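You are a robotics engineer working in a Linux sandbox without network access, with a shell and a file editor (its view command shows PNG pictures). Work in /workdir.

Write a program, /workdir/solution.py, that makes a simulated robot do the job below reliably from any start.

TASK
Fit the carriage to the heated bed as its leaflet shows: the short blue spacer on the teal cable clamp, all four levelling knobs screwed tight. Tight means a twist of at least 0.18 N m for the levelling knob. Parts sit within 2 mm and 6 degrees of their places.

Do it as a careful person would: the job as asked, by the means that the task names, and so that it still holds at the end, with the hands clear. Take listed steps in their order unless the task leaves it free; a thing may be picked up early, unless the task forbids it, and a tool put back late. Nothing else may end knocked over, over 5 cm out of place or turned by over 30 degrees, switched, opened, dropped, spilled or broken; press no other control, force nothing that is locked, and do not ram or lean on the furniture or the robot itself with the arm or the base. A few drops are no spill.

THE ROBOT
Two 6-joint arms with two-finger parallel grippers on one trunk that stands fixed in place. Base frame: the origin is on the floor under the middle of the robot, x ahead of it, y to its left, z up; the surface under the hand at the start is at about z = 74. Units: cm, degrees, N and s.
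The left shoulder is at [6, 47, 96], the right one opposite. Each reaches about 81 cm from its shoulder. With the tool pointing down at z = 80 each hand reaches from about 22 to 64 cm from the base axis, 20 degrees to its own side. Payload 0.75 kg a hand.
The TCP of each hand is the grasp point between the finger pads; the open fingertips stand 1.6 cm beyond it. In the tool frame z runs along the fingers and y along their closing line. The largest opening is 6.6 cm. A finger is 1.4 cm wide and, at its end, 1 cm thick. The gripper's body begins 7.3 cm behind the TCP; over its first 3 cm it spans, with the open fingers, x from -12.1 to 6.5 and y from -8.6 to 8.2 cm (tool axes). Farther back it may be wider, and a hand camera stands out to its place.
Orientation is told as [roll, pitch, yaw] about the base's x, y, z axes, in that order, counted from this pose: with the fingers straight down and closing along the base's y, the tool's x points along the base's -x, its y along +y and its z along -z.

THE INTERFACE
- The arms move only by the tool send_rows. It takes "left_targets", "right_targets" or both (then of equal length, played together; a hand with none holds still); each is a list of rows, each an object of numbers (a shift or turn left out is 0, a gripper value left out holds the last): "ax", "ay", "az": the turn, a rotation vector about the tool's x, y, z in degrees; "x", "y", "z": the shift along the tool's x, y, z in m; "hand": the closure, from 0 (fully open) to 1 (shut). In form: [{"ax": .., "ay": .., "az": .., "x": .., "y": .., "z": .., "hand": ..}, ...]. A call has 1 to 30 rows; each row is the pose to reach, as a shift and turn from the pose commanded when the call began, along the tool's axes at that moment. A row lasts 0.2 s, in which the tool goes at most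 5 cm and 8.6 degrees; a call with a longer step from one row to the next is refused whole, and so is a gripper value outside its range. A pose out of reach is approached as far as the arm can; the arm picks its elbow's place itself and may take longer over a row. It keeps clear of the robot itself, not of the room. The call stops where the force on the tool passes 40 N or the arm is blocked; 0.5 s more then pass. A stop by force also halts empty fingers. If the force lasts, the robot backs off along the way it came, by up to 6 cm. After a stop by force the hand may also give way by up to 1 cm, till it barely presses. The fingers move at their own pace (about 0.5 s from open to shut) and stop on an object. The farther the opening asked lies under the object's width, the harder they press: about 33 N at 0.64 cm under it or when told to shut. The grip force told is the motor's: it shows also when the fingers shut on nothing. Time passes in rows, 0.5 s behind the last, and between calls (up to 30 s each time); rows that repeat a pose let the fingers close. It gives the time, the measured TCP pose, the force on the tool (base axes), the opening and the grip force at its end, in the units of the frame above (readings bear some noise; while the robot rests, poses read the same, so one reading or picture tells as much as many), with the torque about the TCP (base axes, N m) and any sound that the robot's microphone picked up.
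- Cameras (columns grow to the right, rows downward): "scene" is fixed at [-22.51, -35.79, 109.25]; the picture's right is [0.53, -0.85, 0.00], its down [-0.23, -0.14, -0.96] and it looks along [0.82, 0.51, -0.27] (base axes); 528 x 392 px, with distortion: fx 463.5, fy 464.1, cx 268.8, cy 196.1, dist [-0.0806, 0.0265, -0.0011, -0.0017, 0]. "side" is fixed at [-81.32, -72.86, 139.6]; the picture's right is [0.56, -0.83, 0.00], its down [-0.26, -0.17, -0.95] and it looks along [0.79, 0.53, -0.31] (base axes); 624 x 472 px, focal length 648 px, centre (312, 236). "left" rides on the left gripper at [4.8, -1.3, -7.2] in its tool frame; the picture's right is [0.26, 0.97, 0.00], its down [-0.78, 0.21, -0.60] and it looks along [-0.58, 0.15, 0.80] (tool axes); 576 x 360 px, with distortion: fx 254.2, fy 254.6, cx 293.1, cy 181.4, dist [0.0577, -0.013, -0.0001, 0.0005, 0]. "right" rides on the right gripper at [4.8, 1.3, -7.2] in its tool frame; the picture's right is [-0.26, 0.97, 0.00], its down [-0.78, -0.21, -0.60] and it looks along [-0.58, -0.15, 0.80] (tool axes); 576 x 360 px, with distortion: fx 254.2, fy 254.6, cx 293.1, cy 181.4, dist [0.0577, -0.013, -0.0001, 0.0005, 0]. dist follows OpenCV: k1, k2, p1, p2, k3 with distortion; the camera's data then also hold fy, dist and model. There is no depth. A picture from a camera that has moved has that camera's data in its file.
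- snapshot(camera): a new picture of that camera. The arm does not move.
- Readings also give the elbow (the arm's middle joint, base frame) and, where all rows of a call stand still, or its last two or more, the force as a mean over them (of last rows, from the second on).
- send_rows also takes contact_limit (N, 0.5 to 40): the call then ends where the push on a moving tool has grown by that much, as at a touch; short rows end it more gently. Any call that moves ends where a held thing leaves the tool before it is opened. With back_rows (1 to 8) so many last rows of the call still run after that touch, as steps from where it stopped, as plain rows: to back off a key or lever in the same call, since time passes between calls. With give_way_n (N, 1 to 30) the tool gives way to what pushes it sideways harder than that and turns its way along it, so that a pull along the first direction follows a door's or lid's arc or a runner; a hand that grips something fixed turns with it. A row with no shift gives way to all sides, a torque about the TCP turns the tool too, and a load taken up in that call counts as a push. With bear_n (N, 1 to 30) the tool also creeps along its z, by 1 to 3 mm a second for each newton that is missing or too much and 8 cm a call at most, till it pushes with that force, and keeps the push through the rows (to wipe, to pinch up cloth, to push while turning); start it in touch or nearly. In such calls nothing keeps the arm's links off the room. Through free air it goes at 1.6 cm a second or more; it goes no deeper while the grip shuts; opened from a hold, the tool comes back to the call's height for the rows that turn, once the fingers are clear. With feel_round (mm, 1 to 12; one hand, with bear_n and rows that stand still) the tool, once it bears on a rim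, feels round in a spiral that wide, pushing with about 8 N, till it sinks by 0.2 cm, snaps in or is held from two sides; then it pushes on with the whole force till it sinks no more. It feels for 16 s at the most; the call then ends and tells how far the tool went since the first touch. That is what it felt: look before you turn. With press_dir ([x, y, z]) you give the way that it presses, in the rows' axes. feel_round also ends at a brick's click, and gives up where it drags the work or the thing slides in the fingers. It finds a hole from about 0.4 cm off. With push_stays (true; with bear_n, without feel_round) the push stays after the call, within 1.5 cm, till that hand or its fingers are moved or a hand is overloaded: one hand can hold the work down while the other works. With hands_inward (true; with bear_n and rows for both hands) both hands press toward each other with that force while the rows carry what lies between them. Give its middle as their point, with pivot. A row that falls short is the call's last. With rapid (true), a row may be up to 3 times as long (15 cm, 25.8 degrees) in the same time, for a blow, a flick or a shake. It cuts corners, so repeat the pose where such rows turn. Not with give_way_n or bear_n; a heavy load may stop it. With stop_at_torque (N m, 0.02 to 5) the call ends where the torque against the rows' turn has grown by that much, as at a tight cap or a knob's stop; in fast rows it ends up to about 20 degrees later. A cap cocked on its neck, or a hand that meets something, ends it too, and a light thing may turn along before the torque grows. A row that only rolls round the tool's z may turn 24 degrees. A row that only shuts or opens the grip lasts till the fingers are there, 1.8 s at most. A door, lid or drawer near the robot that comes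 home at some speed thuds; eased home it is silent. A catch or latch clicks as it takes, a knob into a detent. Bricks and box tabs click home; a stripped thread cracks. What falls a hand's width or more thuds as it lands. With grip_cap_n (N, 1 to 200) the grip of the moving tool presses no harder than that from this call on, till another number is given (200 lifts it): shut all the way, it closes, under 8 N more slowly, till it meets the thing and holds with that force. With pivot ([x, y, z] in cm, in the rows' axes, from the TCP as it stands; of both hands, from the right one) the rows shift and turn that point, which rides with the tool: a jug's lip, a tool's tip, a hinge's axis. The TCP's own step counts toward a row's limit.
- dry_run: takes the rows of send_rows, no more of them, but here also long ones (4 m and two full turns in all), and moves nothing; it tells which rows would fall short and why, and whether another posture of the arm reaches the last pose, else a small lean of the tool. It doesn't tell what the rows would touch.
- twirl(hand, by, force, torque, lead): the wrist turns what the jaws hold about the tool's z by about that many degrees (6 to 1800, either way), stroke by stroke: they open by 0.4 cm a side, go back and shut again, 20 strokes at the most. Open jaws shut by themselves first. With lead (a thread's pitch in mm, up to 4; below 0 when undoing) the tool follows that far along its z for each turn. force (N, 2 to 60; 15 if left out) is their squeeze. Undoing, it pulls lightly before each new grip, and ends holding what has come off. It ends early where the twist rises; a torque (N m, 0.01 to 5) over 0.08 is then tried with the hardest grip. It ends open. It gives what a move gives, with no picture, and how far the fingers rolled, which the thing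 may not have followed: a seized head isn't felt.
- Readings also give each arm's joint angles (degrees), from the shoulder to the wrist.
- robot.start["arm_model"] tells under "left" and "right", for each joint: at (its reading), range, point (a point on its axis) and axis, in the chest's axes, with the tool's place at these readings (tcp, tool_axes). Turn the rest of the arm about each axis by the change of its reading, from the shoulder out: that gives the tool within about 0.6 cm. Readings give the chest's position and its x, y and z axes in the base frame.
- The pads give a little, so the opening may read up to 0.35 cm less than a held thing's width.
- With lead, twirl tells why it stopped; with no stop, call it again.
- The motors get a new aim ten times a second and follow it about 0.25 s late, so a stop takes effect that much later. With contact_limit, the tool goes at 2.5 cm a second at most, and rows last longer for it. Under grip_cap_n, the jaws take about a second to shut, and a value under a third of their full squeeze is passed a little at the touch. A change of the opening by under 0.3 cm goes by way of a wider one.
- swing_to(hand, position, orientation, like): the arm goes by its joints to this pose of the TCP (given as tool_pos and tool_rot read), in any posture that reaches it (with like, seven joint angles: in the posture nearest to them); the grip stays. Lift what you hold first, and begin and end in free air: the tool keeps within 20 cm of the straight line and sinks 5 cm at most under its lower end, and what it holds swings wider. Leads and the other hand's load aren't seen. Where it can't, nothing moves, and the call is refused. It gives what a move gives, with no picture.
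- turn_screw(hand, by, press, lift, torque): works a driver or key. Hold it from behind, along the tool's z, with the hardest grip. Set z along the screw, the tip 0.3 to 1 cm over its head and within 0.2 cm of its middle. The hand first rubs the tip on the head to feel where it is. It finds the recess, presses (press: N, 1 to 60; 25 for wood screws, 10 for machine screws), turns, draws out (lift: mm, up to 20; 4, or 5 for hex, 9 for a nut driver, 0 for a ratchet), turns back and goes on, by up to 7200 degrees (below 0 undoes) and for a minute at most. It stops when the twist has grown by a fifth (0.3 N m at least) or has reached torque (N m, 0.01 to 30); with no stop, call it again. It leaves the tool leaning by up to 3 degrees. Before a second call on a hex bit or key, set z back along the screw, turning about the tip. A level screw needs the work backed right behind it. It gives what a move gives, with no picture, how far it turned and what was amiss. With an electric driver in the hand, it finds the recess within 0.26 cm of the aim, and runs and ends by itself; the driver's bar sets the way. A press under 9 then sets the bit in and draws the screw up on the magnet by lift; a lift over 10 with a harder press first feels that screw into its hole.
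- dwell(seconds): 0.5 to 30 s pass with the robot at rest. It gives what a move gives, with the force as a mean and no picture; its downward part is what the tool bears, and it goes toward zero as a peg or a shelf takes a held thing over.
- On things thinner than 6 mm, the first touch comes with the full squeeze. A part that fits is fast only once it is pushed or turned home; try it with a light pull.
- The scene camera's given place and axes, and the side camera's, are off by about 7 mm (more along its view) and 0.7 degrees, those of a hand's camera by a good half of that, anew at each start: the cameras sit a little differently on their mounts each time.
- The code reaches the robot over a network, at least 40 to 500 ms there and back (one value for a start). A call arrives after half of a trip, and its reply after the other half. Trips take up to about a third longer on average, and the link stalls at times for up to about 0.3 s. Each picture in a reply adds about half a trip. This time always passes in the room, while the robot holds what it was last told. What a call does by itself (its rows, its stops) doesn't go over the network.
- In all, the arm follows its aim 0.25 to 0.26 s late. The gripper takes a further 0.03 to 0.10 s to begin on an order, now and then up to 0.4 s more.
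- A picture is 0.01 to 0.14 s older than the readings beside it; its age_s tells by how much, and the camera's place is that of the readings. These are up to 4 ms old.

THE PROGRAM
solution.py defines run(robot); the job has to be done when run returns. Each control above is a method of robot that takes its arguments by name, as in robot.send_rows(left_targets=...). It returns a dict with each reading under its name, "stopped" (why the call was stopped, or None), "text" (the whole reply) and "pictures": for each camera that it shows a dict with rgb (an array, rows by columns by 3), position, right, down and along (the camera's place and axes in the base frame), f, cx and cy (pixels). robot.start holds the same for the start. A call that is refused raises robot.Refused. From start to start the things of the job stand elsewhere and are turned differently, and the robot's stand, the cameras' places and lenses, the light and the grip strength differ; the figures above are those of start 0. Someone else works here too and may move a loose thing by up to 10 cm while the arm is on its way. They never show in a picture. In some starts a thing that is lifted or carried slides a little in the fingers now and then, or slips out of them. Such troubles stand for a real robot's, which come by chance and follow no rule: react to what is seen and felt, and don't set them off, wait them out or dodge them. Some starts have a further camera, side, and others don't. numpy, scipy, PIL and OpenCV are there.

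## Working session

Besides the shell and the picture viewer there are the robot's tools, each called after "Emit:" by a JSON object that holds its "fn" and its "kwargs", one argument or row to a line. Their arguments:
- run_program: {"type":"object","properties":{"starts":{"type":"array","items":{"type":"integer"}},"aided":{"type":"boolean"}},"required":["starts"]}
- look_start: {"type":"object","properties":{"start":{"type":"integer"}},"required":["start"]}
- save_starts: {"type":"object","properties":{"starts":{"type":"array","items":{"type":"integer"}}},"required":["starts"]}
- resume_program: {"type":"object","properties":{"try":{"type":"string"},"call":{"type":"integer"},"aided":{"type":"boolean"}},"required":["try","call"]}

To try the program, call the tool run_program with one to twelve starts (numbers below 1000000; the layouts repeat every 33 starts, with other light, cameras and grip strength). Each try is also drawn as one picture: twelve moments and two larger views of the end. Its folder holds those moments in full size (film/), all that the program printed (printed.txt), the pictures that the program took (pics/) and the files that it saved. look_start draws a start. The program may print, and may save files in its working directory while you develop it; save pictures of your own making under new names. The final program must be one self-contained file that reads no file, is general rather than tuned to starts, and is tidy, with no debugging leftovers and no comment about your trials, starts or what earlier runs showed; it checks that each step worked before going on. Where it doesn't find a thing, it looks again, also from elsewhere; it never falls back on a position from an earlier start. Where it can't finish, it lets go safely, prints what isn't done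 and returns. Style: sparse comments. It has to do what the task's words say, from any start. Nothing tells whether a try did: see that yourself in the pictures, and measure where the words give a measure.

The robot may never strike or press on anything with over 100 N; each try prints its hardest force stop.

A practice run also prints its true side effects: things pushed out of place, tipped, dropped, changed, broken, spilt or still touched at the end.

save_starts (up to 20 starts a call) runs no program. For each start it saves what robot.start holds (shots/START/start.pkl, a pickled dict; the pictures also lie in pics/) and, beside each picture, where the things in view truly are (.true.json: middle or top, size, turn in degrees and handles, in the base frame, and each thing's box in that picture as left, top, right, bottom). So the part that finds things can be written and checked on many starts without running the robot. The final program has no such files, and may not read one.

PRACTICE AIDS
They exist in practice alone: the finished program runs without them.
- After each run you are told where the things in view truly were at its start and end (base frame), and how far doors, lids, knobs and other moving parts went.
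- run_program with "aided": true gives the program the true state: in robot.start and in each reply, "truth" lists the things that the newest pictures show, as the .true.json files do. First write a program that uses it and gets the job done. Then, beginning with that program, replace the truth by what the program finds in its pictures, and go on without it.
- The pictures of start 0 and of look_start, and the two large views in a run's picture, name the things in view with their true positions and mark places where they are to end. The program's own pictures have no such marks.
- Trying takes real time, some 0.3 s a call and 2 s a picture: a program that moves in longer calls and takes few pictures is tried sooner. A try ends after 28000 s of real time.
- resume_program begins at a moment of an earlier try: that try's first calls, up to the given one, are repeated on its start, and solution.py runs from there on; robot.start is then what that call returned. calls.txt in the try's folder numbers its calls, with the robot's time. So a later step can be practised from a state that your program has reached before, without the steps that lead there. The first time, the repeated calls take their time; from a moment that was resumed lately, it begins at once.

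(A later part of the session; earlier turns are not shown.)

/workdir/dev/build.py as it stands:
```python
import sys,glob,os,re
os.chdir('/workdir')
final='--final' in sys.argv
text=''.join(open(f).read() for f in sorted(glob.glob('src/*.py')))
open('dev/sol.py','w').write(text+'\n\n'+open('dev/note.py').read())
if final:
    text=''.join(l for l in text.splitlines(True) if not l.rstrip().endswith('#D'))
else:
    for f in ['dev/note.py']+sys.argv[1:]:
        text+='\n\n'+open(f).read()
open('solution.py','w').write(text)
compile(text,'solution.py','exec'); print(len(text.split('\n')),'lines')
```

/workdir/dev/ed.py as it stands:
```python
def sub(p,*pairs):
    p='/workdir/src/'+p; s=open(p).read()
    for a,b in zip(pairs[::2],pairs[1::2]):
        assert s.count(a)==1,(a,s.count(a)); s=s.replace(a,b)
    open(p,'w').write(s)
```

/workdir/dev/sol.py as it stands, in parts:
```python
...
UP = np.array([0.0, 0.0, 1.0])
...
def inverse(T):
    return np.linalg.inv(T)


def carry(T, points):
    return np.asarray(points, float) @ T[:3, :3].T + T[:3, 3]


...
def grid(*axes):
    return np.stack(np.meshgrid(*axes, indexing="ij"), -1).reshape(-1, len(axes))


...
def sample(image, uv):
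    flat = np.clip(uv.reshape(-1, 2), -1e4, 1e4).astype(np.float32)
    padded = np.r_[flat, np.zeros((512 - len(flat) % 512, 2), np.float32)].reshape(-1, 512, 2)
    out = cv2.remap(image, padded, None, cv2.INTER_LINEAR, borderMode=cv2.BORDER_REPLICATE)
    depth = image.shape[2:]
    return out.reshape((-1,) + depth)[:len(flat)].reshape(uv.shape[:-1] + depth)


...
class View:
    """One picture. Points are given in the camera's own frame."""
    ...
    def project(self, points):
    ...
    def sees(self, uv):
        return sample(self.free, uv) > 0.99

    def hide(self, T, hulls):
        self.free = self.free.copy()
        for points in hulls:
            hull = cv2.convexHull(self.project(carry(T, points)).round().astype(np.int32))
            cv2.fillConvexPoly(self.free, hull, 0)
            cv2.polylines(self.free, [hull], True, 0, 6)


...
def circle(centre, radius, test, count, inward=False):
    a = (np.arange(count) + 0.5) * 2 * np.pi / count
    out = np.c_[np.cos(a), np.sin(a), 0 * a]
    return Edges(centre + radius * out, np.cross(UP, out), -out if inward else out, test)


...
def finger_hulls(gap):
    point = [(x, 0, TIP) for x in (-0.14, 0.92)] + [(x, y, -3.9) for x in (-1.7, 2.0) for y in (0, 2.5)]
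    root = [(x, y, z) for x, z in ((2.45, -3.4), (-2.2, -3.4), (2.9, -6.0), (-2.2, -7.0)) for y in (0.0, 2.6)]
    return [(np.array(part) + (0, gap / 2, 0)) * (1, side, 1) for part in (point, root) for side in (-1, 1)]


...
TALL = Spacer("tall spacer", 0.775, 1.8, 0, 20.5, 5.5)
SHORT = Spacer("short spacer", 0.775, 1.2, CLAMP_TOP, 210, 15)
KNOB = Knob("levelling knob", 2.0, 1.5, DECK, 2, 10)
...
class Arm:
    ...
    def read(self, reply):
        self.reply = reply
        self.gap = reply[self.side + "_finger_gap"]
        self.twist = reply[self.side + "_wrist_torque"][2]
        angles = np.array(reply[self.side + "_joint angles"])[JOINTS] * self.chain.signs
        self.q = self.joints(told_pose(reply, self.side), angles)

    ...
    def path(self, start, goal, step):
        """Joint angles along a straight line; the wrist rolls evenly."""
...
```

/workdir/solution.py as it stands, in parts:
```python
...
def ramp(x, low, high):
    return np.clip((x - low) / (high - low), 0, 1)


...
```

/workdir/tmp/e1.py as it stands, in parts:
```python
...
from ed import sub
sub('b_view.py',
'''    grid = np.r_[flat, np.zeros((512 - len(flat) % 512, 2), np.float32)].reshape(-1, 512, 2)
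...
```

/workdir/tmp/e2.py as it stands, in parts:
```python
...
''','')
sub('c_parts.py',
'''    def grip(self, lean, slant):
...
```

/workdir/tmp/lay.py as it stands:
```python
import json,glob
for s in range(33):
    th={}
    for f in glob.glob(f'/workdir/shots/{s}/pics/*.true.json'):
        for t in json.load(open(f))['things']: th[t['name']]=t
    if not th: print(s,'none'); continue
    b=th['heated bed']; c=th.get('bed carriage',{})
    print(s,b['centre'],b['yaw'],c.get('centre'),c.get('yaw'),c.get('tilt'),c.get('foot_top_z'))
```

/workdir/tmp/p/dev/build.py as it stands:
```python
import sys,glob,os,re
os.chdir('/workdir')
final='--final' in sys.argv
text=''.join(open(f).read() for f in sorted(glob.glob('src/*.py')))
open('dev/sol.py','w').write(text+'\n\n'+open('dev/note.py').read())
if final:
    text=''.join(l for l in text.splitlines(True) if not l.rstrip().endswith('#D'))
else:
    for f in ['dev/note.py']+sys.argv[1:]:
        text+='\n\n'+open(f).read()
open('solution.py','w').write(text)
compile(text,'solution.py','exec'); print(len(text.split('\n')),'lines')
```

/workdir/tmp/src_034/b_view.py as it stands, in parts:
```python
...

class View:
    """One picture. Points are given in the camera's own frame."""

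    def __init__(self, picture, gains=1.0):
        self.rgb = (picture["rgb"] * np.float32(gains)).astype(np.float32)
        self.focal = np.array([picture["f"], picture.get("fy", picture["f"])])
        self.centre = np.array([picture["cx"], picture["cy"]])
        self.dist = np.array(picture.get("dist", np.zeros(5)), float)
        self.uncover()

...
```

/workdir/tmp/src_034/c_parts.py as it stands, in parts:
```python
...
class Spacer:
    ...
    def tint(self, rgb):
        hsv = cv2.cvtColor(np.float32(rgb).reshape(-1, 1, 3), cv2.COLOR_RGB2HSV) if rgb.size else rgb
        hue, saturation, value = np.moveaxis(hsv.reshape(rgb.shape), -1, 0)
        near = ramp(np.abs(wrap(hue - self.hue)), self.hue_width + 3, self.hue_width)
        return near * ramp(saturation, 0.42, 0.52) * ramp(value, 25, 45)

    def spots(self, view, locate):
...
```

```bash
cd /workdir; ls runs/*/fits.pkl | wc -l; python3 dev/build.py --final; cat > tmp/cols.py <<'E'
import sys,glob,os,pickle,numpy as np,cv2
sys.path.insert(0,'/workdir/dev')
from sol import *
from multiprocessing import Pool
def load(f):
    with open(f,'rb') as h:
        while True:
            try: yield pickle.load(h)
            except Exception: return
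K={k.name:k for k in (TALL,SHORT,KNOB)}
def one(run):
    pics={}
    for n,(name,kw,r) in enumerate(load(run+'/log.pkl')):
        if name=='snapshot': pics[n]=list(r['pictures'].values())[0]
    out=[];last={}
    for f in load(run+'/fits.pkl'):
        if f['n'] in pics and f['share']>0.6:
            key=(f['n'],f['name'])
            if key not in last or f['share']>last[key]['share']: last[key]=f
    for (n,name),f in last.items():
        v=View(pics[n]); v.hide(f['hand'],finger_hulls(f['gap'])); T=f['frame']@f['pose']
        def add(tag,P):
            uv=v.project(carry(T,P)); ok=v.sees(uv)
            if ok.mean()>0.7: out.append((tag,np.median(sample(v.rgb,uv[ok]),0),f['gains'],os.path.basename(run),n))
        if name in K:
            k=K[name]; eye=inverse(T)[:3,3]
            add(name,circle(np.sign(eye[2])*k.height/2*UP,0.53 if k is not KNOB else 1.2,None,12).points)
        elif 'model' in name and 'fit_bed' in f['who']:
            add('clamp',grid([7.1,7.4,7.7],[6.3,6.5,7.9,8.1],[0.6])); add('plug',grid([8.6,9,9.4],[6.8,7.2,7.6],[1.42]))
            if 'assembled' not in name: add('patch',grid([-.4,0,.4],[-.5,0,.5],[0]))
            add('board',grid([-11],[-3,0,3],[-.5]))
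    return out
runs={}
for r in sorted(glob.glob('runs/*/fits.pkl')): runs[r.split('start')[1]]=os.path.dirname(r)
res=sum(Pool(2).map(one,list(runs.values())),[])
pickle.dump(res,open('tmp/cols.pkl','wb')); print(len(runs),len(res))
E
time python3 tmp/cols.py
```

```text
45
1992 linesmultiprocessing.pool.RemoteTraceback: 
"""
Traceback (most recent call last):
  File "/workdir/tmp/cols.py", line 13, in one
    for n,(name,kw,r) in enumerate(load(run+'/log.pkl')):
                         ~~~~~~~~~^^^^^^^^^^^^^^^^^^^^^^
  File "/workdir/tmp/cols.py", line 6, in load
    with open(f,'rb') as h:
         ~~~~^^^^^^^^
FileNotFoundError: [Errno 2] No such file or directory: 'runs/021_start7/log.pkl'
"""

The above exception was the direct cause of the following exception:

Traceback (most recent call last):
  File "/workdir/tmp/cols.py", line 35, in <module>
    res=sum(Pool(2).map(one,list(runs.values())),[])
            ~~~~~~~~~~~^^^^^^^^^^^^^^^^^^^^^^^^^
FileNotFoundError: [Errno 2] No such file or directory: 'runs/021_start7/log.pkl'

real	0m4.445s
user	0m4.915s
sys	0m1.522s
```

```bash
cd /workdir; python3 - <<'E'
s=open('tmp/cols.py').read()
s=s.replace("""    for n,(name,kw,r) in enumerate(load(run+'/log.pkl')):
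        if name=='snapshot': pics[n]=list(r['pictures'].values())[0]
""","""    import json
    ns=[int(l.split()[0]) for l in open(run+'/calls.txt') if l.strip().endswith('snapshot')]
    fs=[f for f in sorted(glob.glob(run+'/pics/*.png'),key=lambda f:int(os.path.basename(f).split('_')[0])) if not os.path.basename(f).startswith('000')]
    if len(ns)!=len(fs): print(run,len(ns),len(fs)); return []
    for n,f in zip(ns,fs):
        pics[n]=json.load(open(f[:-3]+'json')); pics[n]['rgb']=cv2.imread(f)[...,::-1]
""")
open('tmp/cols.py','w').write(s)
E
time python3 tmp/cols.py; head -8 runs/041_start2022/calls.txt; head -5 runs/041_start2022/notes.txt
```

```text
runs/021_start0 120 0
runs/021_start1 127 0
runs/021_start10 119 0
runs/020_start2 120 0
runs/021_start25 116 0
runs/022_start5 121 0
runs/022_start6 124 0
runs/022_start8 118 0
runs/022_start9 118 0
runs/021_start7 121 0
runs/021_start3 133 0
runs/022_start11 123 0
runs/022_start12 129 0
runs/022_start14 115 0
runs/022_start20 136 0
runs/022_start21 124 0
runs/022_start27 124 0
runs/022_start31 140 0
runs/022_start4 144 0
36 3439
1 0.9 s swing_to
2 1.8 s swing_to
3 5.3 s send_rows
4 7.2 s send_rows
5 7.4 s snapshot
6 11.0 s send_rows
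7 11.2 s snapshot
8 13.8 s send_rows
   1    1 reset [-0.03 -0.09  0.   -0.05 -0.01  0.08] F[0.8, 0.1, 2.2] T[-0.05, -0.01, -0.03] gap6.60 
   2    2 reset [-0.03 -0.25 -0.06 -0.01 -0.04 -0.03] F[-1.4, -0.7, 2.1] T[0.08, -0.06, 0.0] gap6.59 
  11   17 fingers left 62 1.00
  11   17    wider 44 4 369 -> 44 4 369 [-0.05  0.35  0.    0.11  0.04  1.27]
  11   17    wider 44 4 357 -> 44 4 358 [ 0.34  0.1  -0.    0.07 -0.06  3.26]
real	0m14.281s
user	0m20.892s
sys	0m1.066s
```

```bash
cd /workdir; cat > tmp/cols2.py <<'E'
import pickle,numpy as np,cv2
np.set_printoptions(suppress=True,precision=2,linewidth=200)
res=pickle.load(open('tmp/cols.pkl','rb'))
for tag in ['tall spacer','short spacer','levelling knob','clamp','plug','patch','board']:
    raw=np.float32([r[1] for r in res if r[0]==tag]); g=np.float32([r[2] for r in res if r[0]==tag])
    for name,m in(('plain',raw.max(1)<245),('clip',raw.max(1)>=245)):
        if not m.any(): continue
        hsv=cv2.cvtColor((raw*g)[m][:,None],cv2.COLOR_RGB2HSV)[:,0]; h=(hsv[:,0]+60)%360-60
        p=[0,2,10,50,90,98,100]
        print(tag,name,m.sum(),'H',np.percentile(h,p).round(),'S',np.percentile(hsv[:,1],p),'V',np.percentile(hsv[:,2],p).round())
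    print('   brightest',raw[np.argsort(-raw.sum(1))[:5]].round().tolist())
print(np.unique(np.float32([r[2] for r in res]).round(2),axis=0).T)
E
python3 tmp/cols2.py; cat > tmp/scan.py <<'E'
import glob,pickle,numpy as np,sys,os,cv2,json
res=[]
for d in sorted(glob.glob('shots/5*'))+['runs/042_start3028','runs/028_start101','runs/034_start1043','runs/042_start3035']:
    row=[]
    for s in('left','right'):
        rgb=cv2.imread(f'{d}/pics/000_{s}.png')[...,::-1].astype(np.float32)
        mx,mn=rgb.max(-1),rgb.min(-1)
        col=(mx-mn>70)&(rgb[...,0]==mx)&(rgb[...,1]<0.7*mx)
        b=np.percentile(rgb[:160].reshape(-1,3),80,axis=0)
        g=rgb.mean(2); sharp=np.percentile(np.abs(cv2.Laplacian(cv2.GaussianBlur(g,(0,0),0.7),cv2.CV_32F)),99.5)/b.mean()*100
        noise=np.median(np.abs(g-cv2.medianBlur(g,3))[:160])+np.mean(np.minimum(np.abs(g-cv2.medianBlur(g,3)),5)[:160])
        row+=[((mx>250)&col).sum()/max(200,col.sum()),b.mean(),b[0]/b[2],sharp,noise]
    res.append((d,np.array(row)))
np.set_printoptions(suppress=True,precision=2,linewidth=200)
print(len(res))
for name,key in(('clip',lambda r:-r[0]-r[5]),('bright',lambda r:-r[1]-r[6]),('dark',lambda r:r[1]+r[6]),('warm',lambda r:-r[2]),('cold',lambda r:r[2]),('blur',lambda r:r[3]),('noise',lambda r:-r[4]/r[1])):
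    print(name)
    for d,r in sorted(res,key=lambda x:key(x[1]))[:6 if name in('clip','bright') else 3]: print('  ',d[-9:],r)
E
python3 tmp/scan.py
```

```text
tall spacer plain 166 H [15. 16. 18. 19. 29. 41. 45.] S [0.05 0.2  0.51 0.73 0.8  0.82 0.87] V [ 76. 103. 143. 196. 250. 270. 293.]
tall spacer clip 25 H [19. 19. 19. 21. 23. 25. 25.] S [0.61 0.63 0.66 0.7  0.75 0.81 0.81] V [213. 214. 225. 235. 261. 269. 274.]
   brightest [[190.0, 172.0, 162.0], [255.0, 157.0, 97.0], [255.0, 159.0, 95.0], [169.0, 166.0, 173.0], [255.0, 157.0, 93.0]]
short spacer plain 69 H [ 30.  53. 199. 211. 212. 214. 214.] S [0.04 0.09 0.43 0.59 0.64 0.67 0.69] V [ 55.  56.  71. 183. 209. 217. 229.]
short spacer clip 1 H [208. 208. 208. 208. 208. 208. 208.] S [0.52 0.52 0.52 0.52 0.52 0.52 0.52] V [210. 210. 210. 210. 210. 210. 210.]
   brightest [[111.0, 177.0, 255.0], [107.0, 169.0, 229.0], [104.0, 159.0, 213.0], [96.0, 151.0, 225.0], [153.0, 153.0, 163.0]]
levelling knob plain 1297 H [-1.  2.  3.  4.  5.  6. 41.] S [0.09 0.51 0.59 0.72 0.76 0.77 0.79] V [ 82. 105. 136. 175. 213. 229. 269.]
levelling knob clip 23 H [4. 4. 4. 5. 7. 7. 7.] S [0.45 0.48 0.53 0.57 0.73 0.73 0.74] V [201. 202. 204. 227. 252. 260. 264.]
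   brightest [[253.0, 155.0, 153.0], [244.0, 145.0, 144.0], [255.0, 125.0, 122.0], [255.0, 125.0, 120.0], [255.0, 129.0, 116.0]]
clamp plain 672 H [ -9.   4.   4. 172. 181. 209. 279.] S [0.02 0.05 0.18 0.49 0.69 0.73 0.78] V [ 48.  63.  91. 160. 187. 222. 283.]
clamp clip 5 H [ 47.  55.  86. 150. 158. 162. 162.] S [0.03 0.03 0.03 0.04 0.28 0.38 0.41] V [205. 206. 208. 234. 245. 247. 248.]
   brightest [[254.0, 253.0, 249.0], [253.0, 250.0, 238.0], [247.0, 245.0, 240.0], [239.0, 236.0, 232.0], [242.0, 237.0, 224.0]]
plug plain 337 H [  2.   4.   4.  48.  53.  78. 235.] S [0.02 0.06 0.25 0.7  0.78 0.81 0.84] V [ 50.  97. 144. 234. 273. 286. 313.]
plug clip 167 H [ 5.  8. 49. 54. 60. 66. 67.] S [0.35 0.39 0.46 0.62 0.74 0.79 0.81] V [203. 204. 215. 244. 275. 300. 311.]
   brightest [[255.0, 255.0, 174.0], [254.0, 252.0, 175.0], [255.0, 254.0, 162.0], [255.0, 248.0, 160.0], [255.0, 255.0, 148.0]]
patch plain 325 H [  9.  28.  30.  32.  51. 170. 197.] S [0.01 0.03 0.07 0.62 0.82 0.88 0.9 ] V [ 40.  46.  62. 214. 248. 266. 286.]
patch clip 45 H [29. 30. 30. 32. 36. 38. 41.] S [0.33 0.34 0.46 0.63 0.84 0.85 0.86] V [201. 203. 206. 236. 253. 257. 276.]
   brightest [[255.0, 232.0, 188.0], [248.0, 212.0, 190.0], [255.0, 205.0, 149.0], [242.0, 207.0, 159.0], [234.0, 204.0, 166.0]]
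board plain 307 H [  8.  24.  37.  39.  45. 101. 233.] S [0.03 0.04 0.11 0.25 0.28 0.39 0.63] V [ 46.  81. 136. 159. 180. 247. 289.]
   brightest [[242.0, 239.0, 237.0], [240.0, 239.0, 239.0], [239.0, 239.0, 238.0], [234.0, 233.0, 233.0], [230.0, 229.0, 230.0]]
[[0.8  0.82 0.85 0.9  0.91 0.92 0.94 0.94 0.94 0.96 0.96 0.97 1.   1.04 1.04 1.06 1.08 1.08 1.09 1.09 1.11 1.12 1.14 1.14 1.17 1.17 1.17 1.17 1.18 1.18 1.23 1.26 1.28 1.3 ]
 [0.84 0.82 0.9  0.83 0.9  0.95 0.96 0.99 0.99 0.94 0.95 0.96 1.   1.   1.03 1.11 1.07 1.15 1.04 1.06 1.2  1.1  1.14 1.15 1.14 1.18 1.18 1.19 1.19 1.29 1.25 1.36 1.33 1.33]
 [0.84 0.79 0.88 0.71 0.83 0.96 0.91 1.   1.02 0.82 0.89 0.9  0.97 0.9  0.96 1.13 1.04 1.16 1.   1.08 1.24 1.09 1.07 1.16 1.08 1.08 1.12 1.17 1.12 1.35 1.16 1.4  1.32 1.23]]
25
clip
   hots/5017 [  0.46 173.33   1.22  24.13   0.88   0.   201.67   1.11  14.38   0.82]
   start3028 [  0.37 205.33   1.08  33.18   1.17   0.02 208.67   0.98  24.76   0.91]
   hots/5015 [  0.14 167.     1.21  19.05   0.85   0.24 196.33   1.28  25.23   0.95]
   hots/5006 [  0.29 161.67   1.15  18.92   0.87   0.   166.33   1.05  26.2    0.89]
   hots/5014 [  0.   129.33   1.19  26.56   0.85   0.28 157.     1.38  35.27   1.07]
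   hots/5011 [  0.   142.67   1.07  19.86   0.82   0.25 170.67   1.14  26.26   0.93]
bright
   start3028 [  0.37 205.33   1.08  33.18   1.17   0.02 208.67   0.98  24.76   0.91]
   hots/5017 [  0.46 173.33   1.22  24.13   0.88   0.   201.67   1.11  14.38   0.82]
   hots/5015 [  0.14 167.     1.21  19.05   0.85   0.24 196.33   1.28  25.23   0.95]
   start1043 [  0.17 181.67   1.15  21.99   0.87   0.   168.     1.16  36.14   1.02]
   hots/5009 [  0.01 153.33   1.14  32.65   0.9    0.   181.     1.12  35.83   1.05]
   hots/5010 [  0.   165.     1.01  15.12   0.8    0.   163.67   1.15  34.     0.96]
dark
   hots/5001 [  0.   127.67   1.11  19.15   0.84   0.   117.33   1.19  43.71   1.05]
   hots/5005 [  0.   129.33   1.17  14.65   0.78   0.   135.     1.11  23.42   0.82]
   hots/5012 [  0.   143.33   1.06  19.41   0.89   0.   129.33   1.25  44.47   0.98]
warm
   hots/5003 [  0.   134.67   1.34  14.2    0.77   0.1  186.33   1.22  13.85   0.8 ]
   hots/5016 [  0.   148.33   1.34  24.45   0.89   0.   147.33   1.19  39.61   1.11]
   hots/5017 [  0.46 173.33   1.22  24.13   0.88   0.   201.67   1.11  14.38   0.82]
cold
   hots/5010 [  0.   165.     1.01  15.12   0.8    0.   163.67   1.15  34.     0.96]
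   hots/5012 [  0.   143.33   1.06  19.41   0.89   0.   129.33   1.25  44.47   0.98]
   hots/5007 [  0.   174.33   1.06  23.77   0.92   0.   145.33   1.01  30.45   0.92]
blur
   hots/5003 [  0.   134.67   1.34  14.2    0.77   0.1  186.33   1.22  13.85   0.8 ]
   hots/5005 [  0.   129.33   1.17  14.65   0.78   0.   135.     1.11  23.42   0.82]
   hots/5010 [  0.   165.     1.01  15.12   0.8    0.   163.67   1.15  34.     0.96]
noise
   start3035 [  0.   104.     1.09  29.6    0.87   0.04 176.33   1.13  20.19   0.97]
   hots/5000 [  0.   141.67   1.12  39.1    1.01   0.   174.67   0.96  20.36   0.84]
   hots/5014 [  0.   129.33   1.19  26.56   0.85   0.28 157.     1.38  35.27   1.07]
```

Emit:
{"fn": "save_starts", "kwargs": {
  "starts": [5020,5021,5022,5023,5024,5025,5026,5027,5028,5029,5030,5031,5032,5033,5034,5035,5036,5037,5038,5039]
}}

```text
shots/5020: start.pkl, pics/000_scene.true.json, pics/000_right.true.json, pics/000_left.true.json, pics/000_side.true.json
shots/5021: start.pkl, pics/000_scene.true.json, pics/000_right.true.json, pics/000_left.true.json, pics/000_side.true.json
shots/5022: start.pkl, pics/000_scene.true.json, pics/000_right.true.json, pics/000_left.true.json, pics/000_side.true.json
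shots/5023: start.pkl, pics/000_scene.true.json, pics/000_right.true.json, pics/000_left.true.json, pics/000_side.true.json
shots/5024: start.pkl, pics/000_scene.true.json, pics/000_right.true.json, pics/000_left.true.json, pics/000_side.true.json
shots/5025: start.pkl, pics/000_scene.true.json, pics/000_right.true.json, pics/000_left.true.json, pics/000_side.true.json
shots/5026: start.pkl, pics/000_scene.true.json, pics/000_right.true.json, pics/000_left.true.json, pics/000_side.true.json
shots/5027: start.pkl, pics/000_scene.true.json, pics/000_right.true.json, pics/000_left.true.json, pics/000_side.true.json
shots/5028: start.pkl, pics/000_scene.true.json, pics/000_right.true.json, pics/000_left.true.json, pics/000_side.true.json
shots/5029: start.pkl, pics/000_scene.true.json, pics/000_right.true.json, pics/000_left.true.json, pics/000_side.true.json
shots/5030: start.pkl, pics/000_scene.true.json, pics/000_right.true.json, pics/000_left.true.json, pics/000_side.true.json
shots/5031: start.pkl, pics/000_scene.true.json, pics/000_right.true.json, pics/000_left.true.json, pics/000_side.true.json
shots/5032: start.pkl, pics/000_scene.true.json, pics/000_right.true.json, pics/000_left.true.json, pics/000_side.true.json
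shots/5033: start.pkl, pics/000_scene.true.json, pics/000_right.true.json, pics/000_left.true.json, pics/000_side.true.json
shots/5034: start.pkl, pics/000_scene.true.json, pics/000_right.true.json, pics/000_left.true.json, pics/000_side.true.json
shots/5035: start.pkl, pics/000_scene.true.json, pics/000_right.true.json, pics/000_left.true.json, pics/000_side.true.json
shots/5036: start.pkl, pics/000_scene.true.json, pics/000_right.true.json, pics/000_left.true.json, pics/000_side.true.json
shots/5037: start.pkl, pics/000_scene.true.json, pics/000_right.true.json, pics/000_left.true.json, pics/000_side.true.json
shots/5038: start.pkl, pics/000_scene.true.json, pics/000_right.true.json, pics/000_left.true.json, pics/000_side.true.json
shots/5039: start.pkl, pics/000_scene.true.json, pics/000_right.true.json, pics/000_left.true.json, pics/000_side.true.json
```

Emit:
{"fn": "save_starts", "kwargs": {
  "starts": [5040,5041,5042,5043,5044,5045,5046,5047,5048,5049,5050,5051,5052,5053,5054,5055,5056,5057,5058,5059]
}}

```text
shots/5040: start.pkl, pics/000_scene.true.json, pics/000_right.true.json, pics/000_left.true.json, pics/000_side.true.json
shots/5041: start.pkl, pics/000_scene.true.json, pics/000_right.true.json, pics/000_left.true.json, pics/000_side.true.json
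shots/5042: start.pkl, pics/000_scene.true.json, pics/000_right.true.json, pics/000_left.true.json, pics/000_side.true.json
shots/5043: start.pkl, pics/000_scene.true.json, pics/000_right.true.json, pics/000_left.true.json, pics/000_side.true.json
shots/5044: start.pkl, pics/000_scene.true.json, pics/000_right.true.json, pics/000_left.true.json, pics/000_side.true.json
shots/5045: start.pkl, pics/000_scene.true.json, pics/000_right.true.json, pics/000_left.true.json, pics/000_side.true.json
shots/5046: start.pkl, pics/000_scene.true.json, pics/000_right.true.json, pics/000_left.true.json, pics/000_side.true.json
shots/5047: start.pkl, pics/000_scene.true.json, pics/000_right.true.json, pics/000_left.true.json, pics/000_side.true.json
shots/5048: start.pkl, pics/000_scene.true.json, pics/000_right.true.json, pics/000_left.true.json, pics/000_side.true.json
shots/5049: start.pkl, pics/000_scene.true.json, pics/000_right.true.json, pics/000_left.true.json, pics/000_side.true.json
shots/5050: start.pkl, pics/000_scene.true.json, pics/000_right.true.json, pics/000_left.true.json, pics/000_side.true.json
shots/5051: start.pkl, pics/000_scene.true.json, pics/000_right.true.json, pics/000_left.true.json, pics/000_side.true.json
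shots/5052: start.pkl, pics/000_scene.true.json, pics/000_right.true.json, pics/000_left.true.json, pics/000_side.true.json
shots/5053: start.pkl, pics/000_scene.true.json, pics/000_right.true.json, pics/000_left.true.json, pics/000_side.true.json
shots/5054: start.pkl, pics/000_scene.true.json, pics/000_right.true.json, pics/000_left.true.json, pics/000_side.true.json
shots/5055: start.pkl, pics/000_scene.true.json, pics/000_right.true.json, pics/000_left.true.json, pics/000_side.true.json
shots/5056: start.pkl, pics/000_scene.true.json, pics/000_right.true.json, pics/000_left.true.json, pics/000_side.true.json
shots/5057: start.pkl, pics/000_scene.true.json, pics/000_right.true.json, pics/000_left.true.json, pics/000_side.true.json
shots/5058: start.pkl, pics/000_scene.true.json, pics/000_right.true.json, pics/000_left.true.json, pics/000_side.true.json
shots/5059: start.pkl, pics/000_scene.true.json, pics/000_right.true.json, pics/000_left.true.json, pics/000_side.true.json
```

Emit:
{"fn": "save_starts", "kwargs": {
  "starts": [5060,5061,5062,5063,5064,5065,5066,5067,5068,5069,5070,5071,5072,5073,5074,5075,5076,5077,5078,5079]
}}

```text
shots/5060: start.pkl, pics/000_scene.true.json, pics/000_right.true.json, pics/000_left.true.json, pics/000_side.true.json
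shots/5061: start.pkl, pics/000_scene.true.json, pics/000_right.true.json, pics/000_left.true.json, pics/000_side.true.json
shots/5062: start.pkl, pics/000_scene.true.json, pics/000_right.true.json, pics/000_left.true.json, pics/000_side.true.json
shots/5063: start.pkl, pics/000_scene.true.json, pics/000_right.true.json, pics/000_left.true.json, pics/000_side.true.json
shots/5064: start.pkl, pics/000_scene.true.json, pics/000_right.true.json, pics/000_left.true.json, pics/000_side.true.json
shots/5065: start.pkl, pics/000_scene.true.json, pics/000_right.true.json, pics/000_left.true.json, pics/000_side.true.json
shots/5066: start.pkl, pics/000_scene.true.json, pics/000_right.true.json, pics/000_left.true.json, pics/000_side.true.json
shots/5067: start.pkl, pics/000_scene.true.json, pics/000_right.true.json, pics/000_left.true.json, pics/000_side.true.json
shots/5068: start.pkl, pics/000_scene.true.json, pics/000_right.true.json, pics/000_left.true.json, pics/000_side.true.json
shots/5069: start.pkl, pics/000_scene.true.json, pics/000_right.true.json, pics/000_left.true.json, pics/000_side.true.json
shots/5070: start.pkl, pics/000_scene.true.json, pics/000_right.true.json, pics/000_left.true.json, pics/000_side.true.json
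shots/5071: start.pkl, pics/000_scene.true.json, pics/000_right.true.json, pics/000_left.true.json, pics/000_side.true.json
shots/5072: start.pkl, pics/000_scene.true.json, pics/000_right.true.json, pics/000_left.true.json, pics/000_side.true.json
shots/5073: start.pkl, pics/000_scene.true.json, pics/000_right.true.json, pics/000_left.true.json, pics/000_side.true.json
shots/5074: start.pkl, pics/000_scene.true.json, pics/000_right.true.json, pics/000_left.true.json, pics/000_side.true.json
shots/5075: start.pkl, pics/000_scene.true.json, pics/000_right.true.json, pics/000_left.true.json, pics/000_side.true.json
shots/5076: start.pkl, pics/000_scene.true.json, pics/000_right.true.json, pics/000_left.true.json, pics/000_side.true.json
shots/5077: start.pkl, pics/000_scene.true.json, pics/000_right.true.json, pics/000_left.true.json, pics/000_side.true.json
shots/5078: start.pkl, pics/000_scene.true.json, pics/000_right.true.json, pics/000_left.true.json, pics/000_side.true.json
shots/5079: start.pkl, pics/000_scene.true.json, pics/000_right.true.json, pics/000_left.true.json, pics/000_side.true.json
```

Emit:
{"fn": "save_starts", "kwargs": {
  "starts": [5080,5081,5082,5083,5084,5085,5086,5087,5088,5089,5090,5091,5092,5093,5094,5095,5096,5097,5098,5099]
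}}

```text
shots/5080: start.pkl, pics/000_scene.true.json, pics/000_right.true.json, pics/000_left.true.json, pics/000_side.true.json
shots/5081: start.pkl, pics/000_scene.true.json, pics/000_right.true.json, pics/000_left.true.json, pics/000_side.true.json
shots/5082: start.pkl, pics/000_scene.true.json, pics/000_right.true.json, pics/000_left.true.json, pics/000_side.true.json
shots/5083: start.pkl, pics/000_scene.true.json, pics/000_right.true.json, pics/000_left.true.json, pics/000_side.true.json
shots/5084: start.pkl, pics/000_scene.true.json, pics/000_right.true.json, pics/000_left.true.json, pics/000_side.true.json
shots/5085: start.pkl, pics/000_scene.true.json, pics/000_right.true.json, pics/000_left.true.json, pics/000_side.true.json
shots/5086: start.pkl, pics/000_scene.true.json, pics/000_right.true.json, pics/000_left.true.json, pics/000_side.true.json
shots/5087: start.pkl, pics/000_scene.true.json, pics/000_right.true.json, pics/000_left.true.json, pics/000_side.true.json
shots/5088: start.pkl, pics/000_scene.true.json, pics/000_right.true.json, pics/000_left.true.json, pics/000_side.true.json
shots/5089: start.pkl, pics/000_scene.true.json, pics/000_right.true.json, pics/000_left.true.json, pics/000_side.true.json
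shots/5090: start.pkl, pics/000_scene.true.json, pics/000_right.true.json, pics/000_left.true.json, pics/000_side.true.json
shots/5091: start.pkl, pics/000_scene.true.json, pics/000_right.true.json, pics/000_left.true.json, pics/000_side.true.json
shots/5092: start.pkl, pics/000_scene.true.json, pics/000_right.true.json, pics/000_left.true.json, pics/000_side.true.json
shots/5093: start.pkl, pics/000_scene.true.json, pics/000_right.true.json, pics/000_left.true.json, pics/000_side.true.json
shots/5094: start.pkl, pics/000_scene.true.json, pics/000_right.true.json, pics/000_left.true.json, pics/000_side.true.json
shots/5095: start.pkl, pics/000_scene.true.json, pics/000_right.true.json, pics/000_left.true.json, pics/000_side.true.json
shots/5096: start.pkl, pics/000_scene.true.json, pics/000_right.true.json, pics/000_left.true.json, pics/000_side.true.json
shots/5097: start.pkl, pics/000_scene.true.json, pics/000_right.true.json, pics/000_left.true.json, pics/000_side.true.json
shots/5098: start.pkl, pics/000_scene.true.json, pics/000_right.true.json, pics/000_left.true.json, pics/000_side.true.json
shots/5099: start.pkl, pics/000_scene.true.json, pics/000_right.true.json, pics/000_left.true.json, pics/000_side.true.json
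```

Emit:
{"fn": "save_starts", "kwargs": {
  "starts": [5100,5101,5102,5103,5104,5105,5106,5107,5108,5109,5110,5111,5112,5113,5114,5115,5116,5117,5118,5119]
}}

```text
shots/5100: start.pkl, pics/000_scene.true.json, pics/000_right.true.json, pics/000_left.true.json, pics/000_side.true.json
shots/5101: start.pkl, pics/000_scene.true.json, pics/000_right.true.json, pics/000_left.true.json, pics/000_side.true.json
shots/5102: start.pkl, pics/000_scene.true.json, pics/000_right.true.json, pics/000_left.true.json, pics/000_side.true.json
shots/5103: start.pkl, pics/000_scene.true.json, pics/000_right.true.json, pics/000_left.true.json, pics/000_side.true.json
shots/5104: start.pkl, pics/000_scene.true.json, pics/000_right.true.json, pics/000_left.true.json, pics/000_side.true.json
shots/5105: start.pkl, pics/000_scene.true.json, pics/000_right.true.json, pics/000_left.true.json, pics/000_side.true.json
shots/5106: start.pkl, pics/000_scene.true.json, pics/000_right.true.json, pics/000_left.true.json, pics/000_side.true.json
shots/5107: start.pkl, pics/000_scene.true.json, pics/000_right.true.json, pics/000_left.true.json, pics/000_side.true.json
shots/5108: start.pkl, pics/000_scene.true.json, pics/000_right.true.json, pics/000_left.true.json, pics/000_side.true.json
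shots/5109: start.pkl, pics/000_scene.true.json, pics/000_right.true.json, pics/000_left.true.json, pics/000_side.true.json
shots/5110: start.pkl, pics/000_scene.true.json, pics/000_right.true.json, pics/000_left.true.json, pics/000_side.true.json
shots/5111: start.pkl, pics/000_scene.true.json, pics/000_right.true.json, pics/000_left.true.json, pics/000_side.true.json
shots/5112: start.pkl, pics/000_scene.true.json, pics/000_right.true.json, pics/000_left.true.json, pics/000_side.true.json
shots/5113: start.pkl, pics/000_scene.true.json, pics/000_right.true.json, pics/000_left.true.json, pics/000_side.true.json
shots/5114: start.pkl, pics/000_scene.true.json, pics/000_right.true.json, pics/000_left.true.json, pics/000_side.true.json
shots/5115: start.pkl, pics/000_scene.true.json, pics/000_right.true.json, pics/000_left.true.json, pics/000_side.true.json
shots/5116: start.pkl, pics/000_scene.true.json, pics/000_right.true.json, pics/000_left.true.json, pics/000_side.true.json
shots/5117: start.pkl, pics/000_scene.true.json, pics/000_right.true.json, pics/000_left.true.json, pics/000_side.true.json
shots/5118: start.pkl, pics/000_scene.true.json, pics/000_right.true.json, pics/000_left.true.json, pics/000_side.true.json
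shots/5119: start.pkl, pics/000_scene.true.json, pics/000_right.true.json, pics/000_left.true.json, pics/000_side.true.json
```

```bash
cd /workdir; python3 tmp/scan.py; python3 - <<'E'
import cv2,numpy as np
r='runs/042_start3028/pics/'
def pr(n,pts):
    im=cv2.imread(r+n+'.png')[...,::-1].astype(np.float32); g=np.float32([.80,.74,.67])
    mx,mn=im.max(-1),im.min(-1)
    for tag,m in (('teal',(im[...,1]-im[...,0]>45)&(im[...,1]>im[...,2]-18)&(im[...,1]>150)),('orange',(im[...,0]>250)&(im[...,1]-im[...,2]>30)&(im[...,0]-im[...,1]>35)),('red',(im[...,0]>250)&(im[...,1]-im[...,2]<14)&(im[...,0]-im[...,1]>45))):
        if m.sum()>30:
            v=im[m]; v=v[v.sum(1)>np.percentile(v.sum(1),50)]; c=np.median(v,0); print(n,tag,m.sum(),c,cv2.cvtColor((c*g)[None,None],cv2.COLOR_RGB2HSV)[0,0].round(2))
for n in['082_left','094_left','126_left','142_left','155_left','172_left','200_left','399_left','401_left','147_left']: pr(n,0)
E
```

```text
125
clip
   hots/5017 [  0.46 173.33   1.22  24.13   0.88   0.   201.67   1.11  14.38   0.82]
   hots/5044 [  0.43 186.33   1.09  21.78   0.89   0.01 208.67   1.04  21.57   0.91]
   hots/5026 [  0.44 189.33   0.99  10.14   0.84   0.   149.67   1.32  29.33   0.89]
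   hots/5116 [  0.41 162.33   1.14  26.94   0.89   0.   170.33   1.02  21.51   0.87]
   hots/5078 [  0.27 166.33   1.14  17.31   0.93   0.13 175.33   1.2   36.44   1.08]
   start3028 [  0.37 205.33   1.08  33.18   1.17   0.02 208.67   0.98  24.76   0.91]
bright
   start3028 [  0.37 205.33   1.08  33.18   1.17   0.02 208.67   0.98  24.76   0.91]
   hots/5044 [  0.43 186.33   1.09  21.78   0.89   0.01 208.67   1.04  21.57   0.91]
   hots/5017 [  0.46 173.33   1.22  24.13   0.88   0.   201.67   1.11  14.38   0.82]
   hots/5050 [  0.27 184.33   1.03  24.8    0.97   0.   185.     1.04  22.57   0.94]
   hots/5015 [  0.14 167.     1.21  19.05   0.85   0.24 196.33   1.28  25.23   0.95]
   start1043 [  0.17 181.67   1.15  21.99   0.87   0.   168.     1.16  36.14   1.02]
dark
   hots/5063 [  0.   116.     1.08  28.05   0.91   0.   105.67   1.3   42.78   0.93]
   hots/5027 [  0.   104.33   1.45  22.32   0.82   0.   129.67   1.32  22.26   0.82]
   hots/5084 [  0.   132.67   1.09  25.97   0.89   0.   102.67   1.19  56.38   1.11]
warm
   hots/5027 [  0.   104.33   1.45  22.32   0.82   0.   129.67   1.32  22.26   0.82]
   hots/5081 [  0.   134.     1.39  27.87   0.93   0.   161.33   1.42  29.4    0.93]
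   hots/5003 [  0.   134.67   1.34  14.2    0.77   0.1  186.33   1.22  13.85   0.8 ]
cold
   hots/5054 [  0.   166.67   0.94  19.23   0.92   0.   178.33   0.91  16.5    0.82]
   hots/5026 [  0.44 189.33   0.99  10.14   0.84   0.   149.67   1.32  29.33   0.89]
   hots/5107 [  0.   138.     1.    27.62   0.86   0.   150.33   1.05  20.4    0.83]
blur
   hots/5026 [  0.44 189.33   0.99  10.14   0.84   0.   149.67   1.32  29.33   0.89]
   hots/5118 [  0.04 160.     1.18  12.95   0.84   0.   157.33   1.06  28.71   0.92]
   hots/5003 [  0.   134.67   1.34  14.2    0.77   0.1  186.33   1.22  13.85   0.8 ]
noise
   hots/5083 [  0.   133.67   1.26  46.01   1.13   0.   143.     1.31  23.77   0.89]
   start3035 [  0.   104.     1.09  29.6    0.87   0.04 176.33   1.13  20.19   0.97]
   hots/5115 [  0.   117.33   1.03  38.22   0.97   0.   131.     1.02  42.52   1.01]
082_left teal 2789 [ 92.  216.5 223. ] [172.52   0.54 160.21]
082_left red 315 [255.  85.  75.] [  4.94   0.75 204.  ]
094_left teal 1248 [103. 193. 195.] [167.91   0.42 142.82]
094_left red 176 [254.   91.   81.5] [  5.14   0.73 203.2 ]
126_left teal 328 [164. 235. 238.] [159.71   0.25 173.9 ]
126_left orange 264 [255. 203. 142.] [ 30.36   0.53 204.  ]
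126_left red 941 [255. 104.  94.] [  5.95   0.69 204.  ]
142_left teal 322 [151. 235. 242.] [166.71   0.31 173.9 ]
142_left orange 301 [255. 212. 148.] [ 33.03   0.51 204.  ]
142_left red 1979 [255. 177. 170.] [ 11.37   0.44 204.  ]
155_left teal 515 [159. 243. 255.] [169.77   0.29 179.82]
155_left orange 264 [255. 217. 150.] [ 34.83   0.51 204.  ]
155_left red 1883 [255. 184. 177.] [ 12.34   0.42 204.  ]
172_left teal 227 [153.  228.5 232. ] [162.46   0.28 169.09]
172_left orange 618 [255. 170. 105.] [ 24.89   0.66 204.  ]
172_left red 1049 [255. 141. 138.] [  6.39   0.55 204.  ]
200_left teal 261 [148.5 225.  228. ] [162.72   0.29 166.5 ]
200_left red 805 [255. 137. 128.] [  7.93   0.58 204.  ]
399_left teal 1049 [160. 251. 253.] [163.13   0.31 185.74]
399_left red 909 [255. 131. 122.] [  7.46   0.6  204.  ]
401_left teal 1061 [132. 219. 223.] [166.56   0.35 162.06]
401_left orange 626 [255. 199. 125.] [ 31.69   0.59 204.  ]
401_left red 1040 [255. 103.  93.] [  5.89   0.69 204.  ]
147_left teal 330 [112. 236. 243.] [171.65   0.49 174.64]
147_left orange 272 [255. 182. 117.] [ 26.89   0.62 204.  ]
147_left red 233 [255.  88.  81.] [  4.35   0.73 204.  ]
```

```bash
cd /workdir; cp -r src tmp/src_042; cat dev/ed.py; python3 - <<'E'
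import sys; sys.path.insert(0,'dev')
from ed import sub
sub('b_view.py','''class View:
''','''def deglared(rgb):
    """Gives washed-out colours back some of the channel that glare has cut off."""
    low, high = rgb.min(-1, keepdims=True), rgb.max(-1, keepdims=True)
    return rgb * (1 + 0.3 * ramp(rgb, 240, 252) * ramp(low, 70, 160) * ramp(high - low, 45, 65))


class View:
''','''(picture["rgb"] * np.float32(gains)).astype(np.float32)''','''deglared(np.float32(picture["rgb"])) * np.float32(gains)''')
sub('c_parts.py','''        return near * ramp(saturation, 0.42, 0.52) * ramp(value, 25, 45)
''','''        return near * np.maximum(ramp(saturation, 0.42, 0.52) * ramp(value, 25, 45), ramp(saturation * value, 65, 85))
''')
E
python3 dev/build.py --final; cp solution.py tmp/new.py; cp tmp/final_042.py tmp/old.py; cp tmp/final_042.py solution.py
cat > tmp/tint.py <<'E'
import sys,json,cv2,numpy as np
sys.path.insert(0,'tmp'); import old,new
rows=[]
for spec in sys.argv[2:]:
    r,n=spec.split('/'); f=f'runs/{r}/pics/{n}'
    p=json.load(open(f+'.json')); p['rgb']=cv2.imread(f+'.png')[...,::-1]; row=[p['rgb']]
    for m in(old,new):
        v=m.View(p,eval(sys.argv[1])); s=v.smooth
        row.append(np.uint8(255*np.dstack([k.tint(s) for k in(m.KNOB,m.TALL,m.SHORT)])))
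    rows.append(np.hstack(row))
cv2.imwrite('tmp/m3.png',cv2.resize(np.vstack(rows),None,fx=.8,fy=.8,interpolation=cv2.INTER_AREA)[...,::-1])
E
R=042_start3028; python3 tmp/tint.py "[.80,.74,.67]" $R/155_left $R/388_left $R/399_left $R/082_left $R/172_left
```

```text
def sub(p,*pairs):
    p='/workdir/src/'+p; s=open(p).read()
    for a,b in zip(pairs[::2],pairs[1::2]):
        assert s.count(a)==1,(a,s.count(a)); s=s.replace(a,b)
    open(p,'w').write(s)
1998 lines
```

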